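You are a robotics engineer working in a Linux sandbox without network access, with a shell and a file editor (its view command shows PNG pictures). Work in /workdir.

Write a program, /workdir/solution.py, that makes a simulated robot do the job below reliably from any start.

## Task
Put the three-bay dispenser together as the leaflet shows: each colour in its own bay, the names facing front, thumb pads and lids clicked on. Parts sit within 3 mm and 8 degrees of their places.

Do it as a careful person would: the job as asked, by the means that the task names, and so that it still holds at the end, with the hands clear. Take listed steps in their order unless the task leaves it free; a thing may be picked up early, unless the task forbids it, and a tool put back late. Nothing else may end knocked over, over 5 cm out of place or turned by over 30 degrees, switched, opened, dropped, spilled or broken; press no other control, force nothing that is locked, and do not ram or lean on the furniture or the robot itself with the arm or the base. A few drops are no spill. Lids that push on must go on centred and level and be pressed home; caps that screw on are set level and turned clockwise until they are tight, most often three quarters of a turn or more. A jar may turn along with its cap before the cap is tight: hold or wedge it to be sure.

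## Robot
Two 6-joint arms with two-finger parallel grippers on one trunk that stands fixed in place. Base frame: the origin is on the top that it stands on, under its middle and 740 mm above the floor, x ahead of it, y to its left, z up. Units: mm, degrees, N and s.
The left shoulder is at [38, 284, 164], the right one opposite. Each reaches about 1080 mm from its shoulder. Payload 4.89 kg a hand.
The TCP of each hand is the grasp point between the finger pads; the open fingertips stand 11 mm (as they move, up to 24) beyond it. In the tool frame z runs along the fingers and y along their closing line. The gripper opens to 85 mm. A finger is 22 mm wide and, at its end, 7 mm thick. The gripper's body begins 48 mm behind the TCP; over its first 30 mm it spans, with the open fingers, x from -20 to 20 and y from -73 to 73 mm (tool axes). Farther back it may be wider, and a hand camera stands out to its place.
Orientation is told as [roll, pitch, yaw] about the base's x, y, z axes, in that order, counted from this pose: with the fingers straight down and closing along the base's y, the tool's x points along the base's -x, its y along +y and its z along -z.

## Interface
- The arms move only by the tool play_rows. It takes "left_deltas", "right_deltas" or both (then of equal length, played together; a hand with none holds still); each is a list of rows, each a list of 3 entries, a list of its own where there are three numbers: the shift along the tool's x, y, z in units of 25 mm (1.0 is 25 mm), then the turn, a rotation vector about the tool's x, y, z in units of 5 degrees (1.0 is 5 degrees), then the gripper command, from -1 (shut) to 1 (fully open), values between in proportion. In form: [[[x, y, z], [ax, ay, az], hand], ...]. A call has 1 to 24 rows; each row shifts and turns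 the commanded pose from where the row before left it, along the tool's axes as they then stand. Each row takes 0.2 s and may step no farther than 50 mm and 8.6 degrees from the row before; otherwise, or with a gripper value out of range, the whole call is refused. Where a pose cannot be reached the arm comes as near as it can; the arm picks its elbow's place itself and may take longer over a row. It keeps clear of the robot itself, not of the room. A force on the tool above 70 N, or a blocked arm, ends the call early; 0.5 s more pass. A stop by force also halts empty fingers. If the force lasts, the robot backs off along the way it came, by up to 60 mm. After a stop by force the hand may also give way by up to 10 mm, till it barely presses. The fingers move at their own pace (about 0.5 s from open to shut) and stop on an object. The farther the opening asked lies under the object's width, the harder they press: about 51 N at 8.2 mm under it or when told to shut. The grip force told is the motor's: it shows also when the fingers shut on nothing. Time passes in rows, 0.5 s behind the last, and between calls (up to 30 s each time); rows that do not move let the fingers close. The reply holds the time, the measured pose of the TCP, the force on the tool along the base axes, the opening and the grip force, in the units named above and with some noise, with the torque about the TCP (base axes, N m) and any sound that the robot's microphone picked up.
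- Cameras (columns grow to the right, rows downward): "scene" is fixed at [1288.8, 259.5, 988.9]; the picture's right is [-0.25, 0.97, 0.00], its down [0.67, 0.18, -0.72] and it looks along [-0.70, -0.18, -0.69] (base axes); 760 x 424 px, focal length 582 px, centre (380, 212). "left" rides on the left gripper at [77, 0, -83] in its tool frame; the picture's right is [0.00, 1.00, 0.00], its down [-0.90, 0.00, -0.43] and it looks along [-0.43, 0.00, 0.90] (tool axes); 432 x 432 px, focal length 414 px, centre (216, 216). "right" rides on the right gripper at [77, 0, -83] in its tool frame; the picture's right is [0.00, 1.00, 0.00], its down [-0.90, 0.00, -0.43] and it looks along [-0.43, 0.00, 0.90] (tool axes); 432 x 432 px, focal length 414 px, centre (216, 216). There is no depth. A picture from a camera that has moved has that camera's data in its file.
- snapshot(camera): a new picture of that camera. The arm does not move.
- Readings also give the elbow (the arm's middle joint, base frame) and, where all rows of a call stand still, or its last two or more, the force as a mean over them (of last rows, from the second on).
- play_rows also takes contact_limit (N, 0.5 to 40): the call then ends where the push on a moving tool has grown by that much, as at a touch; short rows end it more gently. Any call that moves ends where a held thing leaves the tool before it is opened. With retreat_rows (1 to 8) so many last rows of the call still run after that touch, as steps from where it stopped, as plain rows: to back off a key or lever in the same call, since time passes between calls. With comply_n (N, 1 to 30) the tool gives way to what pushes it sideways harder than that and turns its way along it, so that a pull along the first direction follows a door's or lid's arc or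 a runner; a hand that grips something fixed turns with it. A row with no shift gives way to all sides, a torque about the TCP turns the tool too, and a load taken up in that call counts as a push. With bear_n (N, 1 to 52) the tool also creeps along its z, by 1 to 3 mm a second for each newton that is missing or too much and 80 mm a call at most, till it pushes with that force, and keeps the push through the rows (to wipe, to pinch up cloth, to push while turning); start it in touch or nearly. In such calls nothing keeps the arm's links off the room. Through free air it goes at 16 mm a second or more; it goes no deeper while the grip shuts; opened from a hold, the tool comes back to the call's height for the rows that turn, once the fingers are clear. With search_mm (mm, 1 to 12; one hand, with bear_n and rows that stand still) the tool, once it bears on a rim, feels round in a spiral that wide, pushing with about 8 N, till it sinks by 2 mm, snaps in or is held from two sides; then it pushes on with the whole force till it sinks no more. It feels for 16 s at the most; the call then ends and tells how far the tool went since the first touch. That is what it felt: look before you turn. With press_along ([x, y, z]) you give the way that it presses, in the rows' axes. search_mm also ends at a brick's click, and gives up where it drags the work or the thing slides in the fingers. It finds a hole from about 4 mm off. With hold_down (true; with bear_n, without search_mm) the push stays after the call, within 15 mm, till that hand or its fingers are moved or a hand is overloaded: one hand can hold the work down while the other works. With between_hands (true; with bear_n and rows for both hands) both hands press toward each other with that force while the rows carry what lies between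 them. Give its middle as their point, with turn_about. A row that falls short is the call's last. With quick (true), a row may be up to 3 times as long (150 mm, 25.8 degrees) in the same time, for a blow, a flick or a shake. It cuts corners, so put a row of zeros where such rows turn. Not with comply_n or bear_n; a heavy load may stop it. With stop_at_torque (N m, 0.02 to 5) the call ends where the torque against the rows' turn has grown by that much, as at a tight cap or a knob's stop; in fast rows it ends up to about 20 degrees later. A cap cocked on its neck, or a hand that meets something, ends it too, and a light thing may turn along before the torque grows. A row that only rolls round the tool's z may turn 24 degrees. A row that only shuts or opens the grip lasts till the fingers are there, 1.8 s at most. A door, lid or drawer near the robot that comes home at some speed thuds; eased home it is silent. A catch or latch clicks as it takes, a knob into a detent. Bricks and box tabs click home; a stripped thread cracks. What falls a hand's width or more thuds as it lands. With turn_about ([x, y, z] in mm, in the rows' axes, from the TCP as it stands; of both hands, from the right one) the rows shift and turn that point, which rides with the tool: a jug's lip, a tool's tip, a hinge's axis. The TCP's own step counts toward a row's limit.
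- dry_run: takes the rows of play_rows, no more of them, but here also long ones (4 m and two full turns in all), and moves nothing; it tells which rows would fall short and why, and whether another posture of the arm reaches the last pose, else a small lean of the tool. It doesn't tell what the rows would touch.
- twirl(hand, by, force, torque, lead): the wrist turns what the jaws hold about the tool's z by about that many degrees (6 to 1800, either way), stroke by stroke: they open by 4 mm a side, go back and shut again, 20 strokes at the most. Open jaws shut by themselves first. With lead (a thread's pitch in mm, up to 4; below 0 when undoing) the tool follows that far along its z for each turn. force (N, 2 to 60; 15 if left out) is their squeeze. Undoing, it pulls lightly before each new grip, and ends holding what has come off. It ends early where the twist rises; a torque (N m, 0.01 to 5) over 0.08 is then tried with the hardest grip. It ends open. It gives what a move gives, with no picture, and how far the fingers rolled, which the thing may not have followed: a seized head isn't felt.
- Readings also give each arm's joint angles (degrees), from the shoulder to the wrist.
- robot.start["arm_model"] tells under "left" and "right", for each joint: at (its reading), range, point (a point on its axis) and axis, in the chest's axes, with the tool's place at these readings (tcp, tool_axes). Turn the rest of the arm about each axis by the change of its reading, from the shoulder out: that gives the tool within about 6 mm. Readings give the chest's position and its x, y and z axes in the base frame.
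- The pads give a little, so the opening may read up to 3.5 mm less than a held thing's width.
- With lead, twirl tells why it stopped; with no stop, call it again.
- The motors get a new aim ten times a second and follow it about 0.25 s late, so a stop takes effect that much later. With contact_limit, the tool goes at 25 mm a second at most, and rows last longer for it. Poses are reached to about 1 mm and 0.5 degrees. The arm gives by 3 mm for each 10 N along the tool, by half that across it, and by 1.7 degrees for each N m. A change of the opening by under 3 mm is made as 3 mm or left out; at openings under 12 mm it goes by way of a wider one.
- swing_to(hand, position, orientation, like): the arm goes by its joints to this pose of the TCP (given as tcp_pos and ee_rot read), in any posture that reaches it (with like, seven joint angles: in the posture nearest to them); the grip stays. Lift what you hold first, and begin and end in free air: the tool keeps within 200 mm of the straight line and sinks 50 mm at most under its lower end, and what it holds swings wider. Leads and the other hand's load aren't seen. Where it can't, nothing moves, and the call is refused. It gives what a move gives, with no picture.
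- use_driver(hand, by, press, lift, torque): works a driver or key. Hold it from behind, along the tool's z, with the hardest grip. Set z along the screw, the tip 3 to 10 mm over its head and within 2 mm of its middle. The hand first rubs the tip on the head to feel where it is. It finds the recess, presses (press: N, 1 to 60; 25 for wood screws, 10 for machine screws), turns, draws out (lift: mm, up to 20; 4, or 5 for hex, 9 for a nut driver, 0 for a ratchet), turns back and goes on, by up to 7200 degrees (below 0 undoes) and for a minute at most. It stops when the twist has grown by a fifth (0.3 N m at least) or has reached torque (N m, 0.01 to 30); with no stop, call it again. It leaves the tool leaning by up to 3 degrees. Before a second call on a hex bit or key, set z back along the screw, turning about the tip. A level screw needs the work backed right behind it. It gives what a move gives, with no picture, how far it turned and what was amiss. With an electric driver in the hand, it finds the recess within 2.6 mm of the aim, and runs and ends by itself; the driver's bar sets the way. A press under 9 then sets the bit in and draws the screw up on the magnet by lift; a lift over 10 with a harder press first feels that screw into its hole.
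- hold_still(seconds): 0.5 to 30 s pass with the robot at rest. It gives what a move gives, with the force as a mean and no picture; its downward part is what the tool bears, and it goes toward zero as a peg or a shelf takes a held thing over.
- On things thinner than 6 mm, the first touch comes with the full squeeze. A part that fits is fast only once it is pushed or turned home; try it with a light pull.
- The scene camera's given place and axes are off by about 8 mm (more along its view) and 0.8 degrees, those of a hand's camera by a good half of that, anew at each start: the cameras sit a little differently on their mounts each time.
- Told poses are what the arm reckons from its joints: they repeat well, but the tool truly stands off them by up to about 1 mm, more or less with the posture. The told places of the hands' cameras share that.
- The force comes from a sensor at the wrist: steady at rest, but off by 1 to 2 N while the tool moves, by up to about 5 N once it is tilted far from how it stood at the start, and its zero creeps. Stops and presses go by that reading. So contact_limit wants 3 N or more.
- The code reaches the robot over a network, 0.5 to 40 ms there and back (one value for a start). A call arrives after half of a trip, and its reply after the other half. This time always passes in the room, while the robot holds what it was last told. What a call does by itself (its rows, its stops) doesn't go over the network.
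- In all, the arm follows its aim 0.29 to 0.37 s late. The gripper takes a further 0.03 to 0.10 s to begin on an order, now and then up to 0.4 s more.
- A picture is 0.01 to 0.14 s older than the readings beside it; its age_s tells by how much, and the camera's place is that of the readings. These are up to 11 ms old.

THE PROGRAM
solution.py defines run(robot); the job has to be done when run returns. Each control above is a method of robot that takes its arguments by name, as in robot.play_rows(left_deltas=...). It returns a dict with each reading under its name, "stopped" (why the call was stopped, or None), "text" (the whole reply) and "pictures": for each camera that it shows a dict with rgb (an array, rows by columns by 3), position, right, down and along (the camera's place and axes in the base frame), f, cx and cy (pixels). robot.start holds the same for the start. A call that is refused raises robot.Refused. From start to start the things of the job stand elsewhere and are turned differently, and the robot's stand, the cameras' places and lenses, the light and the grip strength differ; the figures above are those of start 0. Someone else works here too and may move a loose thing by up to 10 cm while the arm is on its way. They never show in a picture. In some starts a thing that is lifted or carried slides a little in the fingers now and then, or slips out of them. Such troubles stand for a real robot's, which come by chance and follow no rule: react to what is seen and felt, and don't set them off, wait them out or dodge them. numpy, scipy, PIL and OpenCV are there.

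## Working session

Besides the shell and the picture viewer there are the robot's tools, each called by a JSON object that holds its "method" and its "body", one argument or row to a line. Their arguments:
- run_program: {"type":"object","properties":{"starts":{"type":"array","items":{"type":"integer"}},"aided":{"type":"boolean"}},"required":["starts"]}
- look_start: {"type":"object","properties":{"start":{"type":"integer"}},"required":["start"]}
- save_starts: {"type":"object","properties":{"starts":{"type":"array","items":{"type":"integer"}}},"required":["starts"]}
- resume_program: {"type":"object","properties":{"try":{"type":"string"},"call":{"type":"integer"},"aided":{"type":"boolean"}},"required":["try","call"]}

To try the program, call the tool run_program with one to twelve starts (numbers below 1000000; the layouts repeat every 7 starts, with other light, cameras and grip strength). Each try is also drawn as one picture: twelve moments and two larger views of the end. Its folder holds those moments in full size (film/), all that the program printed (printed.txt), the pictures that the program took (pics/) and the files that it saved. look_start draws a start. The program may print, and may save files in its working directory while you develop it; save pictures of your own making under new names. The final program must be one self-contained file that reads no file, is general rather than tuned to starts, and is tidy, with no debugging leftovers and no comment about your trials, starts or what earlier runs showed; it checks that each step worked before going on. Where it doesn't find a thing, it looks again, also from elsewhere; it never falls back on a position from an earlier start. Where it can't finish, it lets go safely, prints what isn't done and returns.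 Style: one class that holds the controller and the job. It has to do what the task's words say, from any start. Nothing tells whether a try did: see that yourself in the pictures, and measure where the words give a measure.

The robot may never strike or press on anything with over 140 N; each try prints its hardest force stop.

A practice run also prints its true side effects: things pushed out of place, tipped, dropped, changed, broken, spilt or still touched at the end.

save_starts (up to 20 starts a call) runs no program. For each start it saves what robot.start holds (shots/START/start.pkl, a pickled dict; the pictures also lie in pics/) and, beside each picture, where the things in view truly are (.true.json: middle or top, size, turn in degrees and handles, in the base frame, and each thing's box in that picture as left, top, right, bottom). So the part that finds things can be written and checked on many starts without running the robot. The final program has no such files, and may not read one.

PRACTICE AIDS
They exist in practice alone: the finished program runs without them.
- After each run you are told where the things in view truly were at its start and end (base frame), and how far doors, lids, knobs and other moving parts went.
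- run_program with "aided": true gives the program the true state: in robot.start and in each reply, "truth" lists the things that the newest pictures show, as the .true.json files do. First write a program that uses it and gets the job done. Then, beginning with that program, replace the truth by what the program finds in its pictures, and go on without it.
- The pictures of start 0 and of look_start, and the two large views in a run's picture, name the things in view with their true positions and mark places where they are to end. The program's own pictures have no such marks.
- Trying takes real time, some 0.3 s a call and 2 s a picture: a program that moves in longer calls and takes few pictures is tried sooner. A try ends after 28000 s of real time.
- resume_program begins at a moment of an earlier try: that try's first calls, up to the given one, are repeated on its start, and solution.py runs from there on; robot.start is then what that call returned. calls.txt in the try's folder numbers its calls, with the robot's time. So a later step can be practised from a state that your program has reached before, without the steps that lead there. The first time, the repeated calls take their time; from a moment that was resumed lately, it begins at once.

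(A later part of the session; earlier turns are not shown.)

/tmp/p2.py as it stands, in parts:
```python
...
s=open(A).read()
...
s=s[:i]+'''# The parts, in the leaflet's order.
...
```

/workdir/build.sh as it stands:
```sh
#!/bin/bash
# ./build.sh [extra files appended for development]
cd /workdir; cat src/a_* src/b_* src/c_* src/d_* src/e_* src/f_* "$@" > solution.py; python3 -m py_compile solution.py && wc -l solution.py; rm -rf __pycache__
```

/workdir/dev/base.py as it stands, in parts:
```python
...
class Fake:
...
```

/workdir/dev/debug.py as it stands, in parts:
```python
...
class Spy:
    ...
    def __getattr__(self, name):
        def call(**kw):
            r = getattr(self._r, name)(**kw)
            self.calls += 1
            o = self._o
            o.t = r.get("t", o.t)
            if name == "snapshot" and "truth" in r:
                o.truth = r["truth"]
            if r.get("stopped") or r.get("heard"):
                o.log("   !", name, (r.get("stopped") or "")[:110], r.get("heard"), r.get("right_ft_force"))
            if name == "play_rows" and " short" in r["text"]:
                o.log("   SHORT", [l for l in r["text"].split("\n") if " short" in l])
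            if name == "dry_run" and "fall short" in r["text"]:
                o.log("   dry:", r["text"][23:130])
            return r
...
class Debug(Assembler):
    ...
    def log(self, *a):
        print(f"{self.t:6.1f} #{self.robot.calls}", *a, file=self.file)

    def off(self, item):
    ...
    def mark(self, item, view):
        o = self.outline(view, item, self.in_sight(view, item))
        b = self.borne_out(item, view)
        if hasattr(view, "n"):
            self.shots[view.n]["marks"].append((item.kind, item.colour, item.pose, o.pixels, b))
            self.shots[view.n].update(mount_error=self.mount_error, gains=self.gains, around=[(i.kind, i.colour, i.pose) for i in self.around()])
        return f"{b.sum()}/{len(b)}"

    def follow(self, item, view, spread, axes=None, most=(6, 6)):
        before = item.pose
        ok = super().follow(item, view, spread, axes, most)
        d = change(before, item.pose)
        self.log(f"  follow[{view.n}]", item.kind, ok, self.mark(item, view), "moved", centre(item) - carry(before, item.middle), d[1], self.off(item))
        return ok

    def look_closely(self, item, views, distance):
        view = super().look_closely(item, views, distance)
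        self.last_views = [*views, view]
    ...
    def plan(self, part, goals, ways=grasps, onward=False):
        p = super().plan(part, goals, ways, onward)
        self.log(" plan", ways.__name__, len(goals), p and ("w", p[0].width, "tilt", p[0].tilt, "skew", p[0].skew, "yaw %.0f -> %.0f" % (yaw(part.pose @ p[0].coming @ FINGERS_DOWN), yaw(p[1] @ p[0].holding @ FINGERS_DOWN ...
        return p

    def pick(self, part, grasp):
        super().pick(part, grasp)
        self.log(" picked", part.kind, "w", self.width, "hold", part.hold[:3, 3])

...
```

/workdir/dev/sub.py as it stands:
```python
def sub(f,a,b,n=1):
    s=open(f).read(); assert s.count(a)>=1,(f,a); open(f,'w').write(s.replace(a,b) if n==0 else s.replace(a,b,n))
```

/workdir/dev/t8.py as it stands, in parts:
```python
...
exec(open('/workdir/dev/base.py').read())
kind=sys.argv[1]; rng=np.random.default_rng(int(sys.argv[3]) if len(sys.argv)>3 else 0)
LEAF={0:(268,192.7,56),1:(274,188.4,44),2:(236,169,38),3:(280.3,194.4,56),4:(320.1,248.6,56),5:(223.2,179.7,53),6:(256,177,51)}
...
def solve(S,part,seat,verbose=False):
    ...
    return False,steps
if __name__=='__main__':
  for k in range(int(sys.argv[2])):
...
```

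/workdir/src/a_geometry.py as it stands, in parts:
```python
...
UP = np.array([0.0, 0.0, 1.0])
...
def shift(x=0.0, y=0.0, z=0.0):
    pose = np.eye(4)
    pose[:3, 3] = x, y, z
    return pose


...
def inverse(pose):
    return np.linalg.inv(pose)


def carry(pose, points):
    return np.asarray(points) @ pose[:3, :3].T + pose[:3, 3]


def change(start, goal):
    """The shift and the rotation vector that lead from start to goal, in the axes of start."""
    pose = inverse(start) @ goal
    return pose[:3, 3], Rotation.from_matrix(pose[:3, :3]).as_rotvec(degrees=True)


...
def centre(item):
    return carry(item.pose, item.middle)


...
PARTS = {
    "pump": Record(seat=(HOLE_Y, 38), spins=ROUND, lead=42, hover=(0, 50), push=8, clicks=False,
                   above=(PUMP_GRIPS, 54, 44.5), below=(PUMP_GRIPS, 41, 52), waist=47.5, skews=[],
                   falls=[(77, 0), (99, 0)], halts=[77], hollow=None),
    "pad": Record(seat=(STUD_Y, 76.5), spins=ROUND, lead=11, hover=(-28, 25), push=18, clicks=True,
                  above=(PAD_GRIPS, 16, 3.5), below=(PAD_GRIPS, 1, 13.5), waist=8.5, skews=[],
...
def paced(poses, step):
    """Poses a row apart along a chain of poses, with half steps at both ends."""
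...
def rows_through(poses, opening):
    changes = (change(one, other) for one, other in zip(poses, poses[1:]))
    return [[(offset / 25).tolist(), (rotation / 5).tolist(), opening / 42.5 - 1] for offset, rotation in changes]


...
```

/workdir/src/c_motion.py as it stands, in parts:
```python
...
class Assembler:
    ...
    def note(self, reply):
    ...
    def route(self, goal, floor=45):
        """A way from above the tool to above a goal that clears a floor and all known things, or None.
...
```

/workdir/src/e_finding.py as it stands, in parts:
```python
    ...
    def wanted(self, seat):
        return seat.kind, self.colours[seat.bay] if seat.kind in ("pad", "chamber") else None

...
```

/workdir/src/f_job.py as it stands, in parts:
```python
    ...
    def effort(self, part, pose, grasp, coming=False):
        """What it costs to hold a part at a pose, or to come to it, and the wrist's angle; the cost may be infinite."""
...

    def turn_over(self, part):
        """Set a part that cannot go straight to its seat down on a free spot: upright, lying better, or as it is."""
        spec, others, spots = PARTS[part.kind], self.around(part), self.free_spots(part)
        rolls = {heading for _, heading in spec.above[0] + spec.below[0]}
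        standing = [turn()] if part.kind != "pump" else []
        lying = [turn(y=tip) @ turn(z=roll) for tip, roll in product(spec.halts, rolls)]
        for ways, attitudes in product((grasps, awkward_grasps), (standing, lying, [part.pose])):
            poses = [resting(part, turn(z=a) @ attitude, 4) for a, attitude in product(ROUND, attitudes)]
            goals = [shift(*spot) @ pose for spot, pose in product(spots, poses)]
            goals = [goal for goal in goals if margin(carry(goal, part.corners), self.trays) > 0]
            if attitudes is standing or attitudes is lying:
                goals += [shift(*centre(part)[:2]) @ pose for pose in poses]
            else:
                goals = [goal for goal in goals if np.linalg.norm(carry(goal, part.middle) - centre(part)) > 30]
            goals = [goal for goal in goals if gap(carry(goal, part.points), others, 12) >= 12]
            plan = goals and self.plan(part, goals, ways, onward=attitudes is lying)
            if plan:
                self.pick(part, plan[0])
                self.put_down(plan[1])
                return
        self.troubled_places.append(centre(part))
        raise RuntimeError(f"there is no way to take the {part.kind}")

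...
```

```bash
cd /workdir && cat > dev/drop.py <<'EOF'


MODES = [{"pump": 2, "pad": 3}]
MOST_SETBACKS = 20
SEED = 2
Plain = Debug


class Debug(Plain):
    def __init__(self, robot):
        super().__init__(robot)
        self.rng = np.random.default_rng(int(np.asarray(robot.start["pictures"]["scene"]["rgb"], np.int64).sum()) + SEED)
        self.count, self.kinds, self.fails = {}, MODES[self.rng.integers(len(MODES))], 0
        self.drops = {k: set(self.rng.choice(3 + n - 1, n, replace=False)) for k, n in self.kinds.items() if n}

    def fill(self, seat):
        if list(PARTS).index(seat.kind) > max(list(PARTS).index(k) for k in self.kinds):
            raise SystemExit("ALL RECOVERED")
        if self.fails > 5:
            raise SystemExit("GAVE UP")
        self.fails += 1
        super().fill(seat)
        self.fails = 0

    def run(self):
        try:
            super().run()
        except SystemExit as e:
            print(e)

    def insert(self, goal):
        part = self.held
        n = self.count[part.kind] = self.count.get(part.kind, -1) + 1
        if n not in self.drops.get(part.kind, ()):
            return super().insert(goal)
        way = self.route(self.frame.pose @ shift(0, *PARTS[part.kind].hover) @ goal @ inverse(part.hold))
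        if not way:
            return super().insert(goal)
        poses = [self.tool, *paced([self.tool, way[0]], 25), *paced(way, 25)]
        k = int(self.rng.integers(2, max(3, len(poses) - 2)))
        rows = rows_through(poses[:k + 4], 0)
        for row in rows[k:]:
            row[2] = (part.width + 14) / 42.5 - 1
        self.opening, self.held, self.fails = part.width + 14, None, 0
        if len(rows) > 24:
            self.robot.play_rows(right_deltas=rows[:-24])
        self.note(self.robot.play_rows(right_deltas=rows[-24:]))
        self.robot.hold_still(seconds=2)
        self.log("DROP", part.kind, k, len(poses), (poses[k] @ part.hold)[:3, 3], "in frame", (inverse(self.frame.pose) @ poses[k] @ part.hold)[:3, 3])
        raise RuntimeError(f"DROP {part.kind} z{(poses[k] @ part.hold)[2, 3]:.0f}")
EOF
python3 - <<'EOF'
exec(open('/workdir/dev/sub.py').read())
sub('/workdir/dev/debug.py','''                o.log("   dry:", r["text"][23:130])''','''                o.dry = getattr(o, "dry", 0) + 1''')
sub('/workdir/dev/debug.py','''        self.log(" plan", ways.__name__, len(goals),''','''        dry, self.dry = getattr(self, "dry", 0), 0
        self.log(" plan", ways.__name__, len(goals), "dry", dry,''')
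sub('/workdir/dev/debug.py','''    def pick(self, part, grasp):''','''    def turn_over(self, part):
        state = {k: v for k, v in vars(self).items() if k in ("frame", "leaflet", "loose", "sleeves", "trays", "seats", "tool", "failed_tools", "colours", "opening", "width")}
        pickle.dump((state, part), open(f"state{self.robot.calls}.pkl", "wb"))
        super().turn_over(part)

    def measure_held(self, view):
        self.quiet = 0
        super().measure_held(view)
        if self.quiet > 1:
            self.log("  held, searched:", self.mark(self.held, view), self.off(self.held))
        self.quiet = None

    def pick(self, part, grasp):''')
sub('/workdir/dev/debug.py','''        d = change(before, item.pose)
        self.log(f"  follow''','''        d = change(before, item.pose)
        if getattr(self, "quiet", None) is not None:
            self.quiet += 1
            if self.quiet > 1:
                return ok
        self.log(f"  follow''')
EOF
cat > dev/f.sh <<'EOF'
#!/bin/bash
# f.sh run t0 t1 [extra grep -v pattern]
grep -v "^ *[0-9.]* #[0-9]*     [a-z]* " /workdir/runs/$1/log.txt | awk -v a=$2 -v b=$3 '$1>=a && $1<=b' | sed 's/stopped in row \([0-9]*\) (right hand): the force on the tool changed by as much as was asked.* None/touch row \1/' | cut -c1-175 | grep -v "parts True\|frame True (\|${4:-rank}"
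EOF
chmod +x dev/f.sh; ./build.sh dev/debug.py dev/drop.py
```

```text
1617 solution.py
```

{"method": "run_program", "body": {
  "starts": [0,1,2,3,4,5,6,8,10,11],
  "aided": true
}}

```text
start 0: the program ran to its end; ended at 942 s after 817 calls; force stops 0; side effects: none; picture: runs/018_start0/film.png
truly, at the start (base frame, mm): dispenser frame middle [324.0, 20.0, 56.0], turned 55.0 degrees; dispenser pump middle [76.0, -207.0, 37.0], turned 48.0 degrees; shampoo chamber middle [601.0, 297.0, 54.0], turned 45.0 degrees; dispenser pump middle [119.0, -159.0, 37.0], turned 48.0 degrees; rinse chamber middle [474.0, 170.0, 54.0], turned 45.0 degrees; dispenser pump middle [163.0, -111.0, 37.0], turned 48.0 degrees; gel chamber middle [537.0, 233.0, 54.0], turned 45.0 degrees; chamber lid middle [544.0, 99.0, 17.0], turned 45.0 degrees; yellow thumb pad middle [197.0, -230.0, 13.0], turned 48.0 degrees; chamber lid middle [608.0, 163.0, 17.0], turned 45.0 degrees; pink thumb pad middle [241.0, -181.0, 13.0], turned 48.0 degrees; chamber lid middle [672.0, 226.0, 17.0], turned 45.0 degrees; teal thumb pad middle [153.0, -278.0, 13.0], turned 48.0 degrees; dispenser tray middle [573.0, 198.0, 6.0], turned 45.0 degrees; dispenser leaflet middle [189.0, 244.0, 133.0], turned 56.0 degrees
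truly, at the end (base frame, mm): dispenser frame middle [324.0, 20.0, 56.0], turned 55.0 degrees; dispenser pump middle [273.0, -30.0, 71.0], turned -47.0 degrees; shampoo chamber middle [601.0, 297.0, 54.0], turned 45.0 degrees; dispenser pump middle [314.0, 27.0, 71.0], turned -99.0 degrees; rinse chamber middle [474.0, 170.0, 54.0], turned 45.0 degrees; dispenser pump middle [354.0, 85.0, 71.0], turned -42.0 degrees; gel chamber middle [537.0, 233.0, 54.0], turned 45.0 degrees; chamber lid middle [544.0, 99.0, 17.0], turned 45.0 degrees; yellow thumb pad middle [316.0, -60.0, 85.0], turned 137.0 degrees; chamber lid middle [608.0, 163.0, 17.0], turned 45.0 degrees; pink thumb pad middle [356.0, -2.0, 85.0], turned 33.0 degrees; chamber lid middle [672.0, 226.0, 17.0], turned 45.0 degrees; teal thumb pad middle [396.0, 55.0, 85.0], turned 134.0 degrees; dispenser fittings tray middle [160.0, -195.0, 16.0], turned 48.0 degrees; dispenser leaflet middle [189.0, 244.0, 133.0], turned 56.0 degrees; dispenser tray middle [573.0, 198.0, 6.0], turned 45.0 degrees
[90] Looking again: DROP pump z107.
[134] Looking again: DROP pump z111.
[234] Looking again: the pump slipped out of the fingers.
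[373] Looking again: DROP pad z70.
[425] Looking again: DROP pad z101.
[575] Looking again: the hand met something.
[683] Looking again: DROP pad z45.
[796] Looking again: the pad does not seem to sit in its seat.
ALL RECOVERED
t 941.8 calls 817 pics 124 cpu 124

start 1: the program ran to its end; ended at 600 s after 436 calls; force stops 0; side effects: none; picture: runs/018_start1/film.png
truly, at the start (base frame, mm): dispenser frame middle [333.0, -14.0, 56.0], turned 36.0 degrees; dispenser pump middle [65.0, -211.0, 37.0], turned 51.0 degrees; shampoo chamber middle [601.0, 297.0, 54.0], turned 45.0 degrees; dispenser pump middle [106.0, -161.0, 37.0], turned 51.0 degrees; rinse chamber middle [474.0, 170.0, 54.0], turned 45.0 degrees; dispenser pump middle [147.0, -110.0, 37.0], turned 51.0 degrees; gel chamber middle [537.0, 233.0, 54.0], turned 45.0 degrees; chamber lid middle [544.0, 99.0, 17.0], turned 45.0 degrees; yellow thumb pad middle [188.0, -227.0, 13.0], turned 51.0 degrees; chamber lid middle [608.0, 163.0, 17.0], turned 45.0 degrees; pink thumb pad middle [229.0, -176.0, 13.0], turned 51.0 degrees; chamber lid middle [672.0, 226.0, 17.0], turned 45.0 degrees; teal thumb pad middle [146.0, -277.0, 13.0], turned 51.0 degrees; dispenser tray middle [573.0, 198.0, 6.0], turned 45.0 degrees; dispenser leaflet middle [207.0, 257.0, 133.0], turned 44.0 degrees
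truly, at the end (base frame, mm): dispenser frame middle [333.0, -14.0, 56.0], turned 36.0 degrees; dispenser pump middle [320.0, -8.0, 94.0], turned 121.0 degrees; shampoo chamber middle [601.0, 297.0, 54.0], turned 45.0 degrees; dispenser pump middle [382.0, 38.0, 71.0], turned 85.0 degrees; rinse chamber middle [474.0, 170.0, 54.0], turned 45.0 degrees; dispenser pump middle [270.0, -45.0, 71.0], turned 0.0 degrees; gel chamber middle [537.0, 233.0, 54.0], turned 45.0 degrees; chamber lid middle [544.0, 99.0, 17.0], turned 45.0 degrees; yellow thumb pad middle [187.0, -227.0, 13.0], turned 51.0 degrees; chamber lid middle [608.0, 163.0, 17.0], turned 45.0 degrees; pink thumb pad middle [228.0, -176.0, 13.0], turned 51.0 degrees; chamber lid middle [672.0, 226.0, 17.0], turned 45.0 degrees; teal thumb pad middle [146.0, -277.0, 13.0], turned 51.0 degrees
[159] Looking again: DROP pump z54.
[266] Looking again: DROP pump z105.
[310] Looking again: there is no way to take the pump.
[352] Looking again: there is no way to take the pump.
[408] Looking again: there is no way to take the pump.
[453] Looking again: there is no way to take the pump.
[514] Looking again: the pump could not be made out where it was expected.
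[578] Looking again: there is no way to take the pump.
GAVE UP
t 600.4 calls 436 pics 78 cpu 191

start 2: the program ran to its end; ended at 950 s after 713 calls; force stops 0; side effects: none; picture: runs/018_start2/film.png
truly, at the start (base frame, mm): dispenser frame middle [337.0, 8.0, 56.0], turned 24.0 degrees; dispenser pump middle [57.0, -184.0, 37.0], turned 37.0 degrees; shampoo chamber middle [608.0, 287.0, 54.0], turned 46.0 degrees; dispenser pump middle [109.0, -145.0, 37.0], turned 37.0 degrees; rinse chamber middle [481.0, 159.0, 54.0], turned 46.0 degrees; dispenser pump middle [161.0, -106.0, 37.0], turned 37.0 degrees; gel chamber middle [544.0, 223.0, 54.0], turned 46.0 degrees; chamber lid middle [553.0, 89.0, 17.0], turned 46.0 degrees; yellow thumb pad middle [173.0, -229.0, 13.0], turned 37.0 degrees; chamber lid middle [616.0, 153.0, 17.0], turned 46.0 degrees; pink thumb pad middle [224.0, -190.0, 13.0], turned 37.0 degrees; chamber lid middle [679.0, 217.0, 17.0], turned 46.0 degrees; teal thumb pad middle [121.0, -268.0, 13.0], turned 37.0 degrees; dispenser leaflet middle [177.0, 245.0, 133.0], turned 38.0 degrees; dispenser tray middle [580.0, 188.0, 6.0], turned 46.0 degrees
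truly, at the end (base frame, mm): dispenser frame middle [337.0, 8.0, 56.0], turned 24.0 degrees; dispenser pump middle [396.0, 49.0, 71.0], turned 61.0 degrees; shampoo chamber middle [608.0, 287.0, 54.0], turned 46.0 degrees; dispenser pump middle [332.0, 20.0, 71.0], turned 35.0 degrees; rinse chamber middle [481.0, 159.0, 54.0], turned 46.0 degrees; dispenser pump middle [269.0, -9.0, 71.0], turned -160.0 degrees; gel chamber middle [544.0, 223.0, 54.0], turned 46.0 degrees; chamber lid middle [553.0, 89.0, 17.0], turned 46.0 degrees; yellow thumb pad middle [290.0, -57.0, 85.0], turned 100.0 degrees; chamber lid middle [616.0, 153.0, 17.0], turned 46.0 degrees; pink thumb pad middle [354.0, -28.0, 85.0], turned -86.0 degrees; chamber lid middle [679.0, 217.0, 17.0], turned 46.0 degrees; teal thumb pad middle [418.0, 1.0, 85.0], turned 31.0 degrees; dispenser fittings tray middle [142.0, -187.0, 16.0], turned 37.0 degrees; dispenser leaflet middle [177.0, 245.0, 133.0], turned 38.0 degrees; dispenser tray middle [580.0, 188.0, 6.0], turned 46.0 degrees
[107] Looking again: DROP pump z57.
[237] Looking again: DROP pump z66.
[287] Looking again: there is no way to take the pump.
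[576] Looking again: DROP pad z25.
[678] Looking again: the pad is no longer where it was.
[751] Looking again: DROP pad z31.
[865] Looking again: DROP pad z31.
ALL RECOVERED
t 949.9 calls 713 pics 106 cpu 231

start 3: the program ran to its end; ended at 541 s after 357 calls; force stops 0; side effects: none; picture: runs/018_start3/film.png
truly, at the start (base frame, mm): dispenser frame middle [371.0, 73.0, 56.0], turned 49.0 degrees; dispenser pump middle [107.0, -164.0, 37.0], turned 56.0 degrees; shampoo chamber middle [591.0, 382.0, 54.0], turned 44.0 degrees; dispenser pump middle [144.0, -111.0, 37.0], turned 56.0 degrees; rinse chamber middle [461.0, 258.0, 54.0], turned 44.0 degrees; dispenser pump middle [180.0, -57.0, 37.0], turned 56.0 degrees; gel chamber middle [526.0, 320.0, 54.0], turned 44.0 degrees; chamber lid middle [531.0, 186.0, 17.0], turned 44.0 degrees; yellow thumb pad middle [231.0, -170.0, 13.0], turned 56.0 degrees; chamber lid middle [596.0, 248.0, 17.0], turned 44.0 degrees; pink thumb pad middle [267.0, -116.0, 13.0], turned 56.0 degrees; chamber lid middle [661.0, 310.0, 17.0], turned 44.0 degrees; teal thumb pad middle [194.0, -223.0, 13.0], turned 56.0 degrees; dispenser tray middle [561.0, 284.0, 6.0], turned 44.0 degrees; dispenser leaflet middle [201.0, 248.0, 133.0], turned 56.0 degrees
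truly, at the end (base frame, mm): dispenser frame middle [371.0, 73.0, 56.0], turned 49.0 degrees; dispenser pump middle [107.0, -164.0, 37.0], turned 56.0 degrees; shampoo chamber middle [591.0, 382.0, 54.0], turned 44.0 degrees; dispenser pump middle [406.0, 117.0, 28.0], turned -85.0 degrees; rinse chamber middle [461.0, 258.0, 54.0], turned 44.0 degrees; dispenser pump middle [315.0, 29.0, 71.0], turned 40.0 degrees; gel chamber middle [526.0, 320.0, 54.0], turned 44.0 degrees; chamber lid middle [531.0, 186.0, 17.0], turned 44.0 degrees; yellow thumb pad middle [231.0, -169.0, 13.0], turned 56.0 degrees; chamber lid middle [596.0, 248.0, 17.0], turned 44.0 degrees; pink thumb pad middle [267.0, -116.0, 13.0], turned 56.0 degrees; chamber lid middle [661.0, 310.0, 17.0], turned 44.0 degrees; teal thumb pad middle [194.0, -223.0, 13.0], turned 56.0 degrees
[153] Looking again: DROP pump z106.
[200] Looking again: the pump could not be made out where it was expected.
[284] Looking again: there is no way to take the pump.
[334] Looking again: the pump could not be made out where it was expected.
[389] Looking again: the pump could not be made out where it was expected.
[456] Looking again: the pump could not be made out where it was expected.
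[518] Looking again: the pump could not be made out where it was expected.
GAVE UP
t 540.6 calls 357 pics 72 cpu 220

start 4: the program ran to its end; ended at 681 s after 438 calls; force stops 0; side effects: none; picture: runs/018_start4/film.png
truly, at the start (base frame, mm): dispenser frame middle [311.0, 72.0, 56.0], turned 44.0 degrees; dispenser pump middle [65.0, -128.0, 37.0], turned 45.0 degrees; shampoo chamber middle [616.0, 356.0, 54.0], turned 45.0 degrees; dispenser pump middle [111.0, -82.0, 37.0], turned 45.0 degrees; rinse chamber middle [489.0, 227.0, 54.0], turned 45.0 degrees; dispenser pump middle [157.0, -37.0, 37.0], turned 45.0 degrees; gel chamber middle [552.0, 291.0, 54.0], turned 45.0 degrees; chamber lid middle [560.0, 157.0, 17.0], turned 45.0 degrees; yellow thumb pad middle [185.0, -157.0, 13.0], turned 45.0 degrees; chamber lid middle [624.0, 221.0, 17.0], turned 45.0 degrees; pink thumb pad middle [231.0, -111.0, 13.0], turned 45.0 degrees; chamber lid middle [687.0, 285.0, 17.0], turned 45.0 degrees; teal thumb pad middle [138.0, -203.0, 13.0], turned 45.0 degrees; dispenser leaflet middle [240.0, 300.0, 133.0], turned 56.0 degrees; dispenser tray middle [588.0, 256.0, 6.0], turned 45.0 degrees
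truly, at the end (base frame, mm): dispenser frame middle [311.0, 72.0, 56.0], turned 44.0 degrees; dispenser pump middle [65.0, -128.0, 37.0], turned 45.0 degrees; shampoo chamber middle [616.0, 356.0, 54.0], turned 45.0 degrees; dispenser pump middle [111.0, -83.0, 37.0], turned 48.0 degrees; rinse chamber middle [489.0, 227.0, 54.0], turned 45.0 degrees; dispenser pump middle [148.0, -8.0, 20.0], turned -60.0 degrees; gel chamber middle [552.0, 291.0, 54.0], turned 45.0 degrees; chamber lid middle [560.0, 157.0, 17.0], turned 45.0 degrees; yellow thumb pad middle [185.0, -157.0, 13.0], turned 45.0 degrees; chamber lid middle [624.0, 221.0, 17.0], turned 45.0 degrees; pink thumb pad middle [231.0, -111.0, 13.0], turned 45.0 degrees; chamber lid middle [687.0, 285.0, 17.0], turned 45.0 degrees; teal thumb pad middle [138.0, -203.0, 13.0], turned 45.0 degrees; dispenser leaflet middle [240.0, 300.0, 133.0], turned 56.0 degrees
[92] Looking again: DROP pump z90.
[125] Looking again: there is no way to take the pump.
[167] Looking again: there is no way to take the pump.
[225] Looking again: DROP pump z44.
[279] Looking again: the pump could not be made out where it was expected.
[355] Looking again: there is no way to take the pump.
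[431] Looking again: there is no way to take the pump.
[506] Looking again: there is no way to take the pump.
[567] Looking again: there is no way to take the pump.
[645] Looking again: there is no way to take the pump.
GAVE UP
t 681.2 calls 438 pics 97 cpu 294

start 5: the program ran to its end; ended at 1117 s after 973 calls; force stops 0; side effects: none; picture: runs/018_start5/film.png
truly, at the start (base frame, mm): dispenser frame middle [350.0, 49.0, 56.0], turned 57.0 degrees; dispenser pump middle [70.0, -138.0, 37.0], turned 45.0 degrees; shampoo chamber middle [601.0, 368.0, 54.0], turned 45.0 degrees; dispenser pump middle [116.0, -92.0, 37.0], turned 45.0 degrees; rinse chamber middle [474.0, 240.0, 54.0], turned 45.0 degrees; dispenser pump middle [162.0, -46.0, 37.0], turned 45.0 degrees; gel chamber middle [537.0, 304.0, 54.0], turned 45.0 degrees; chamber lid middle [544.0, 170.0, 17.0], turned 45.0 degrees; yellow thumb pad middle [190.0, -166.0, 13.0], turned 45.0 degrees; chamber lid middle [608.0, 233.0, 17.0], turned 45.0 degrees; pink thumb pad middle [236.0, -120.0, 13.0], turned 45.0 degrees; chamber lid middle [672.0, 297.0, 17.0], turned 45.0 degrees; teal thumb pad middle [144.0, -212.0, 13.0], turned 45.0 degrees; dispenser leaflet middle [146.0, 238.0, 133.0], turned 53.0 degrees; dispenser tray middle [573.0, 269.0, 6.0], turned 45.0 degrees
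truly, at the end (base frame, mm): dispenser frame middle [350.0, 48.0, 56.0], turned 57.0 degrees; dispenser pump middle [302.0, -3.0, 71.0], turned -40.0 degrees; shampoo chamber middle [601.0, 368.0, 54.0], turned 45.0 degrees; dispenser pump middle [377.0, 115.0, 71.0], turned 45.0 degrees; rinse chamber middle [474.0, 240.0, 54.0], turned 45.0 degrees; dispenser pump middle [340.0, 55.0, 71.0], turned -64.0 degrees; gel chamber middle [537.0, 304.0, 54.0], turned 45.0 degrees; chamber lid middle [544.0, 170.0, 17.0], turned 45.0 degrees; yellow thumb pad middle [346.0, -32.0, 85.0], turned 80.0 degrees; chamber lid middle [608.0, 233.0, 17.0], turned 45.0 degrees; pink thumb pad middle [383.0, 27.0, 85.0], turned 41.0 degrees; chamber lid middle [672.0, 297.0, 17.0], turned 45.0 degrees; teal thumb pad middle [421.0, 86.0, 85.0], turned -51.0 degrees; dispenser fittings tray middle [152.0, -131.0, 16.0], turned 44.0 degrees; dispenser leaflet middle [146.0, 238.0, 133.0], turned 53.0 degrees; dispenser tray middle [573.0, 269.0, 6.0], turned 45.0 degrees
[89] Looking again: DROP pump z71.
[204] Looking again: DROP pump z54.
[390] Looking again: the pump would not go into its seat.
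[611] Looking again: DROP pad z44.
[810] Looking again: the hand met something.
[884] Looking again: the hand met something.
[933] Looking again: DROP pad z94.
[1034] Looking again: DROP pad z36.
ALL RECOVERED
t 1116.5 calls 973 pics 128 cpu 159

start 6: the program ran to its end; ended at 474 s after 378 calls; force stops 0; side effects: dp pump shampoo is still touched; picture: runs/018_start6/film.png
truly, at the start (base frame, mm): dispenser frame middle [343.0, -14.0, 56.0], turned 45.0 degrees; dispenser pump middle [62.0, -175.0, 37.0], turned 37.0 degrees; shampoo chamber middle [601.0, 297.0, 54.0], turned 45.0 degrees; dispenser pump middle [114.0, -136.0, 37.0], turned 37.0 degrees; rinse chamber middle [474.0, 170.0, 54.0], turned 45.0 degrees; dispenser pump middle [166.0, -96.0, 37.0], turned 37.0 degrees; gel chamber middle [537.0, 233.0, 54.0], turned 45.0 degrees; chamber lid middle [544.0, 99.0, 17.0], turned 45.0 degrees; yellow thumb pad middle [177.0, -219.0, 13.0], turned 37.0 degrees; chamber lid middle [608.0, 163.0, 17.0], turned 45.0 degrees; pink thumb pad middle [229.0, -180.0, 13.0], turned 37.0 degrees; chamber lid middle [672.0, 226.0, 17.0], turned 45.0 degrees; teal thumb pad middle [125.0, -258.0, 13.0], turned 37.0 degrees; dispenser tray middle [573.0, 198.0, 6.0], turned 45.0 degrees; dispenser leaflet middle [181.0, 237.0, 133.0], turned 51.0 degrees
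truly, at the end (base frame, mm): dispenser frame middle [343.0, -14.0, 56.0], turned 45.0 degrees; dispenser pump middle [11.0, -75.0, 26.0], turned 49.0 degrees; shampoo chamber middle [601.0, 297.0, 54.0], turned 45.0 degrees; dispenser pump middle [335.0, -6.0, 71.0], turned -38.0 degrees; rinse chamber middle [474.0, 170.0, 54.0], turned 45.0 degrees; dispenser pump middle [285.0, -55.0, 71.0], turned -10.0 degrees; gel chamber middle [537.0, 233.0, 54.0], turned 45.0 degrees; chamber lid middle [544.0, 99.0, 17.0], turned 45.0 degrees; yellow thumb pad middle [177.0, -219.0, 13.0], turned 37.0 degrees; chamber lid middle [608.0, 163.0, 17.0], turned 45.0 degrees; pink thumb pad middle [229.0, -180.0, 13.0], turned 37.0 degrees; chamber lid middle [672.0, 226.0, 17.0], turned 45.0 degrees; teal thumb pad middle [125.0, -258.0, 13.0], turned 37.0 degrees
[192] Looking again: DROP pump z55.
[236] Looking again: the pump could not be made out where it was expected.
[288] Looking again: the pump is no longer where it was.
[326] Looking again: there is no way to take the pump.
[372] Looking again: there is no way to take the pump.
[419] Looking again: there is no way to take the pump.
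[439] Looking again: there is no place from which to look at the pump.
GAVE UP
t 473.5 calls 378 pics 69 cpu 154

start 8: the program ran to its end; ended at 807 s after 717 calls; force stops 0; side effects: none; picture: runs/018_start8/film.png
truly, at the start (base frame, mm): dispenser frame middle [333.0, -14.0, 56.0], turned 36.0 degrees; dispenser pump middle [65.0, -211.0, 37.0], turned 51.0 degrees; shampoo chamber middle [601.0, 297.0, 54.0], turned 45.0 degrees; dispenser pump middle [106.0, -161.0, 37.0], turned 51.0 degrees; rinse chamber middle [474.0, 170.0, 54.0], turned 45.0 degrees; dispenser pump middle [147.0, -110.0, 37.0], turned 51.0 degrees; gel chamber middle [537.0, 233.0, 54.0], turned 45.0 degrees; chamber lid middle [544.0, 99.0, 17.0], turned 45.0 degrees; yellow thumb pad middle [188.0, -227.0, 13.0], turned 51.0 degrees; chamber lid middle [608.0, 163.0, 17.0], turned 45.0 degrees; pink thumb pad middle [229.0, -176.0, 13.0], turned 51.0 degrees; chamber lid middle [672.0, 226.0, 17.0], turned 45.0 degrees; teal thumb pad middle [146.0, -277.0, 13.0], turned 51.0 degrees; dispenser tray middle [573.0, 198.0, 6.0], turned 45.0 degrees; dispenser leaflet middle [207.0, 257.0, 133.0], turned 44.0 degrees
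truly, at the end (base frame, mm): dispenser frame middle [333.0, -14.0, 56.0], turned 36.0 degrees; dispenser pump middle [326.0, -5.0, 71.0], turned 146.0 degrees; shampoo chamber middle [601.0, 297.0, 54.0], turned 45.0 degrees; dispenser pump middle [383.0, 37.0, 71.0], turned -20.0 degrees; rinse chamber middle [474.0, 170.0, 54.0], turned 45.0 degrees; dispenser pump middle [270.0, -46.0, 71.0], turned 86.0 degrees; gel chamber middle [537.0, 233.0, 54.0], turned 45.0 degrees; chamber lid middle [544.0, 99.0, 17.0], turned 45.0 degrees; yellow thumb pad middle [300.0, -87.0, 85.0], turned -76.0 degrees; chamber lid middle [608.0, 163.0, 17.0], turned 45.0 degrees; pink thumb pad middle [357.0, -46.0, 85.0], turned -66.0 degrees; chamber lid middle [672.0, 226.0, 17.0], turned 45.0 degrees; teal thumb pad middle [413.0, -5.0, 85.0], turned 114.0 degrees; dispenser fittings tray middle [150.0, -196.0, 16.0], turned 51.0 degrees; dispenser leaflet middle [207.0, 257.0, 133.0], turned 44.0 degrees; dispenser tray middle [573.0, 198.0, 6.0], turned 45.0 degrees
truly, parts that move: brown carton left bottom flap turns from 90 (shut) to 0 (open) degrees: 0 at the start, 0 to 0 on the way, 0 at the end; brown carton front bottom flap turns from 90 (shut) to 0 (open) degrees: 0 at the start, 0 to 0 on the way, 0 at the end; brown carton back bottom flap turns from 90 (shut) to 0 (open) degrees: 0 at the start, 0 to 0 on the way, 0 at the end
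[146] Looking again: DROP pump z126.
[272] Looking again: DROP pump z115.
[377] Looking again: DROP pad z59.
[418] Looking again: DROP pad z22.
[522] Looking again: the hand met something.
[563] Looking again: DROP pad z97.
[683] Looking again: the pad does not seem to sit in its seat.
ALL RECOVERED
t 806.7 calls 717 pics 104 cpu 89

start 10: the program ran to its end; ended at 392 s after 266 calls; force stops 0; side effects: none; picture: runs/018_start10/film.png
truly, at the start (base frame, mm): dispenser frame middle [371.0, 73.0, 56.0], turned 49.0 degrees; dispenser pump middle [107.0, -164.0, 37.0], turned 56.0 degrees; shampoo chamber middle [591.0, 382.0, 54.0], turned 44.0 degrees; dispenser pump middle [144.0, -111.0, 37.0], turned 56.0 degrees; rinse chamber middle [461.0, 258.0, 54.0], turned 44.0 degrees; dispenser pump middle [180.0, -57.0, 37.0], turned 56.0 degrees; gel chamber middle [526.0, 320.0, 54.0], turned 44.0 degrees; chamber lid middle [531.0, 186.0, 17.0], turned 44.0 degrees; yellow thumb pad middle [231.0, -170.0, 13.0], turned 56.0 degrees; chamber lid middle [596.0, 248.0, 17.0], turned 44.0 degrees; pink thumb pad middle [267.0, -116.0, 13.0], turned 56.0 degrees; chamber lid middle [661.0, 310.0, 17.0], turned 44.0 degrees; teal thumb pad middle [194.0, -223.0, 13.0], turned 56.0 degrees; dispenser tray middle [561.0, 284.0, 6.0], turned 44.0 degrees; dispenser leaflet middle [201.0, 248.0, 133.0], turned 56.0 degrees
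truly, at the end (base frame, mm): dispenser frame middle [371.0, 73.0, 56.0], turned 49.0 degrees; dispenser pump middle [107.0, -164.0, 37.0], turned 56.0 degrees; shampoo chamber middle [591.0, 382.0, 54.0], turned 44.0 degrees; dispenser pump middle [144.0, -111.0, 37.0], turned 56.0 degrees; rinse chamber middle [461.0, 258.0, 54.0], turned 44.0 degrees; dispenser pump middle [263.0, -14.0, 15.0], turned 58.0 degrees; gel chamber middle [526.0, 320.0, 54.0], turned 44.0 degrees; chamber lid middle [531.0, 186.0, 17.0], turned 44.0 degrees; yellow thumb pad middle [231.0, -170.0, 13.0], turned 56.0 degrees; chamber lid middle [596.0, 248.0, 17.0], turned 44.0 degrees; pink thumb pad middle [267.0, -116.0, 13.0], turned 56.0 degrees; chamber lid middle [661.0, 310.0, 17.0], turned 44.0 degrees; teal thumb pad middle [194.0, -223.0, 13.0], turned 56.0 degrees
[88] Looking again: DROP pump z68.
[119] Looking again: there is no way to take the pump.
[160] Looking again: there is no way to take the pump.
[200] Looking again: there is no way to take the pump.
[270] Looking again: there is no way to take the pump.
[316] Looking again: there is no way to take the pump.
[370] Looking again: there is no way to take the pump.
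GAVE UP
t 392.4 calls 266 pics 59 cpu 159

start 11: the program ran to its end; ended at 559 s after 366 calls; force stops 0; side effects: none; picture: runs/018_start11/film.png
truly, at the start (base frame, mm): dispenser frame middle [311.0, 72.0, 56.0], turned 44.0 degrees; dispenser pump middle [65.0, -128.0, 37.0], turned 45.0 degrees; shampoo chamber middle [616.0, 356.0, 54.0], turned 45.0 degrees; dispenser pump middle [111.0, -82.0, 37.0], turned 45.0 degrees; rinse chamber middle [489.0, 227.0, 54.0], turned 45.0 degrees; dispenser pump middle [157.0, -37.0, 37.0], turned 45.0 degrees; gel chamber middle [552.0, 291.0, 54.0], turned 45.0 degrees; chamber lid middle [560.0, 157.0, 17.0], turned 45.0 degrees; yellow thumb pad middle [185.0, -157.0, 13.0], turned 45.0 degrees; chamber lid middle [624.0, 221.0, 17.0], turned 45.0 degrees; pink thumb pad middle [231.0, -111.0, 13.0], turned 45.0 degrees; chamber lid middle [687.0, 285.0, 17.0], turned 45.0 degrees; teal thumb pad middle [138.0, -203.0, 13.0], turned 45.0 degrees; dispenser tray middle [588.0, 256.0, 6.0], turned 45.0 degrees; dispenser leaflet middle [240.0, 300.0, 133.0], turned 56.0 degrees
truly, at the end (base frame, mm): dispenser frame middle [311.0, 72.0, 56.0], turned 44.0 degrees; dispenser pump middle [281.0, 153.0, 15.0], turned -48.0 degrees; shampoo chamber middle [616.0, 356.0, 54.0], turned 45.0 degrees; dispenser pump middle [302.0, 81.0, 71.0], turned -2.0 degrees; rinse chamber middle [489.0, 227.0, 54.0], turned 45.0 degrees; dispenser pump middle [252.0, 33.0, 71.0], turned 2.0 degrees; gel chamber middle [552.0, 291.0, 54.0], turned 45.0 degrees; chamber lid middle [560.0, 157.0, 17.0], turned 45.0 degrees; yellow thumb pad middle [185.0, -157.0, 13.0], turned 45.0 degrees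; chamber lid middle [624.0, 221.0, 17.0], turned 45.0 degrees; pink thumb pad middle [231.0, -111.0, 13.0], turned 45.0 degrees; chamber lid middle [687.0, 285.0, 17.0], turned 45.0 degrees; teal thumb pad middle [138.0, -203.0, 13.0], turned 45.0 degrees
[179] Looking again: DROP pump z135.
[227] Looking again: the pump could not be made out where it was expected.
[276] Looking again: the pump could not be made out where it was expected.
[346] Looking again: there is no way to take the pump.
[406] Looking again: the pump could not be made out where it was expected.
[466] Looking again: there is no way to take the pump.
[533] Looking again: the pump could not be made out where it was expected.
GAVE UP
t 559.1 calls 366 pics 77 cpu 193
```

```bash
cd /workdir && cat > dev/t9.py <<'EOF'
# replay turn_over states: t9.py run/stateN.pkl ...
exec(open('/workdir/dev/t8.py').read().split("if __name__")[0].replace("kind=sys.argv[1]; rng=np.random.default_rng(int(sys.argv[3]) if len(sys.argv)>3 else 0)",""))
def load(f):
    st,part=pickle.load(open(f,'rb')); S=Assembler(Fake(int(f.split('start')[1].split('/')[0])%7)); vars(S).update(st); S.passable=lambda p:True
    return S,part
if __name__=='__main__':
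  for f in sys.argv[1:]:
    S,part=load(f); seat=[s for s in S.seats if not s.part and S.wanted(s)==(part.kind,part.colour)][0]
    l=carry(inverse(S.frame.pose),centre(part)); ax=(inverse(S.frame.pose)@part.pose)[:3,2]
    S.efforts={}; n=[sum(np.isfinite(S.effort(part,part.pose,g,True)[0]) for g in w(part)) for w in (grasps,awkward_grasps)]
    t=time.time(); print(f[5:],centre(part).round(),'frame',l.round(),'axis',ax,'takes',n,solve(S,part,seat),'%.0fs'%(time.time()-t),flush=True)
EOF
for k in 1 3 4 6 10 11 2; do n=$(grep -B1 "no way to take" runs/018_start$k/log.txt | head -1 | sed 's/.*#\([0-9]*\).*/\1/'); ls runs/018_start$k/state*.pkl | sed 's/.*state\([0-9]*\).pkl/\1/' | sort -n | awk -v n=$n -v k=$k '$1<=n{l=$1} END{print "runs/018_start" k "/state" l ".pkl"}'; done > /tmp/states; echo runs/018_start4/$(ls runs/018_start4/ | grep state | sort -V | tail -1) >> /tmp/states; python3 dev/t9.py $(cat /tmp/states); grep -h -B4 "no way" runs/018_start4/log.txt | cut -c1-100 | head -24
```

```text
018_start1/state255.pkl [320.  -7.  93.] frame [-7. 13. 93.] axis [0.97 0.01 0.22] takes [np.int64(0), np.int64(0)] (False, []) 4s
018_start3/state191.pkl [255. 219.  17.] frame [ 32. 184.  17.] axis [ 0.08 -0.95 -0.3 ] takes [np.int64(0), np.int64(0)] (False, []) 4s
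018_start4/state83.pkl [148.  -8.  19.] frame [-173.   56.   19.] axis [-0.94  0.32  0.11] takes [np.int64(0), np.int64(0)] (False, []) 3s
018_start6/state274.pkl [335.  -6.  71.] frame [-1. 12. 71.] axis [-0.  0.  1.] takes [np.int64(0), np.int64(0)] (False, []) 5s
018_start10/state81.pkl [262. -14.  15.] frame [-137.   23.   15.] axis [ 0.31 -0.93  0.19] takes [np.int64(0), np.int64(0)] (False, []) 4s
018_start11/state230.pkl [293. 107.  98.] frame [11. 38. 98.] axis [-0.44 -0.9  -0.06] takes [np.int64(0), np.int64(0)] (False, []) 4s
018_start2/state172.pkl [598. 334.  11.] frame [371. 191.  11.] axis [ 0.68  0.41 -0.6 ] takes [np.int64(0), np.int64(0)] (False, []) 4s
018_start4/state404.pkl [223. 160.  10.] frame [ -2. 124.  10.] axis [ 0.48 -0.85 -0.22] takes [np.int64(0), np.int64(0)] (False, []) 3s
 125.0 #83  plan grasps 288 dry 0 None
 125.0 #83  plan grasps 24 dry 0 None
 125.0 #83  plan awkward_grasps 288 dry 0 None
 125.0 #83  plan awkward_grasps 24 dry 0 None
 125.0 #83 SETBACK RuntimeError('there is no way to take the pump') ['turn_over', 'turn_over']
--
 167.1 #110  plan grasps 288 dry 0 None
 167.1 #110  plan grasps 24 dry 0 None
 167.1 #110  plan awkward_grasps 288 dry 0 None
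 167.1 #110  plan awkward_grasps 24 dry 0 None
 167.1 #110 SETBACK RuntimeError('there is no way to take the pump') ['turn_over', 'turn_over']
--
 355.0 #227  plan grasps 288 dry 0 None
 355.0 #227  plan grasps 23 dry 0 None
 355.0 #227  plan awkward_grasps 288 dry 0 None
 355.0 #227  plan awkward_grasps 23 dry 0 None
 355.0 #227 SETBACK RuntimeError('there is no way to take the pump') ['turn_over', 'turn_over']
--
 430.7 #269  plan grasps 288 dry 0 None
 430.7 #269  plan grasps 23 dry 0 None
 430.7 #269  plan awkward_grasps 288 dry 0 None
 430.7 #269  plan awkward_grasps 23 dry 0 None
 430.7 #269 SETBACK RuntimeError('there is no way to take the pump') ['turn_over', 'turn_over']
--
```

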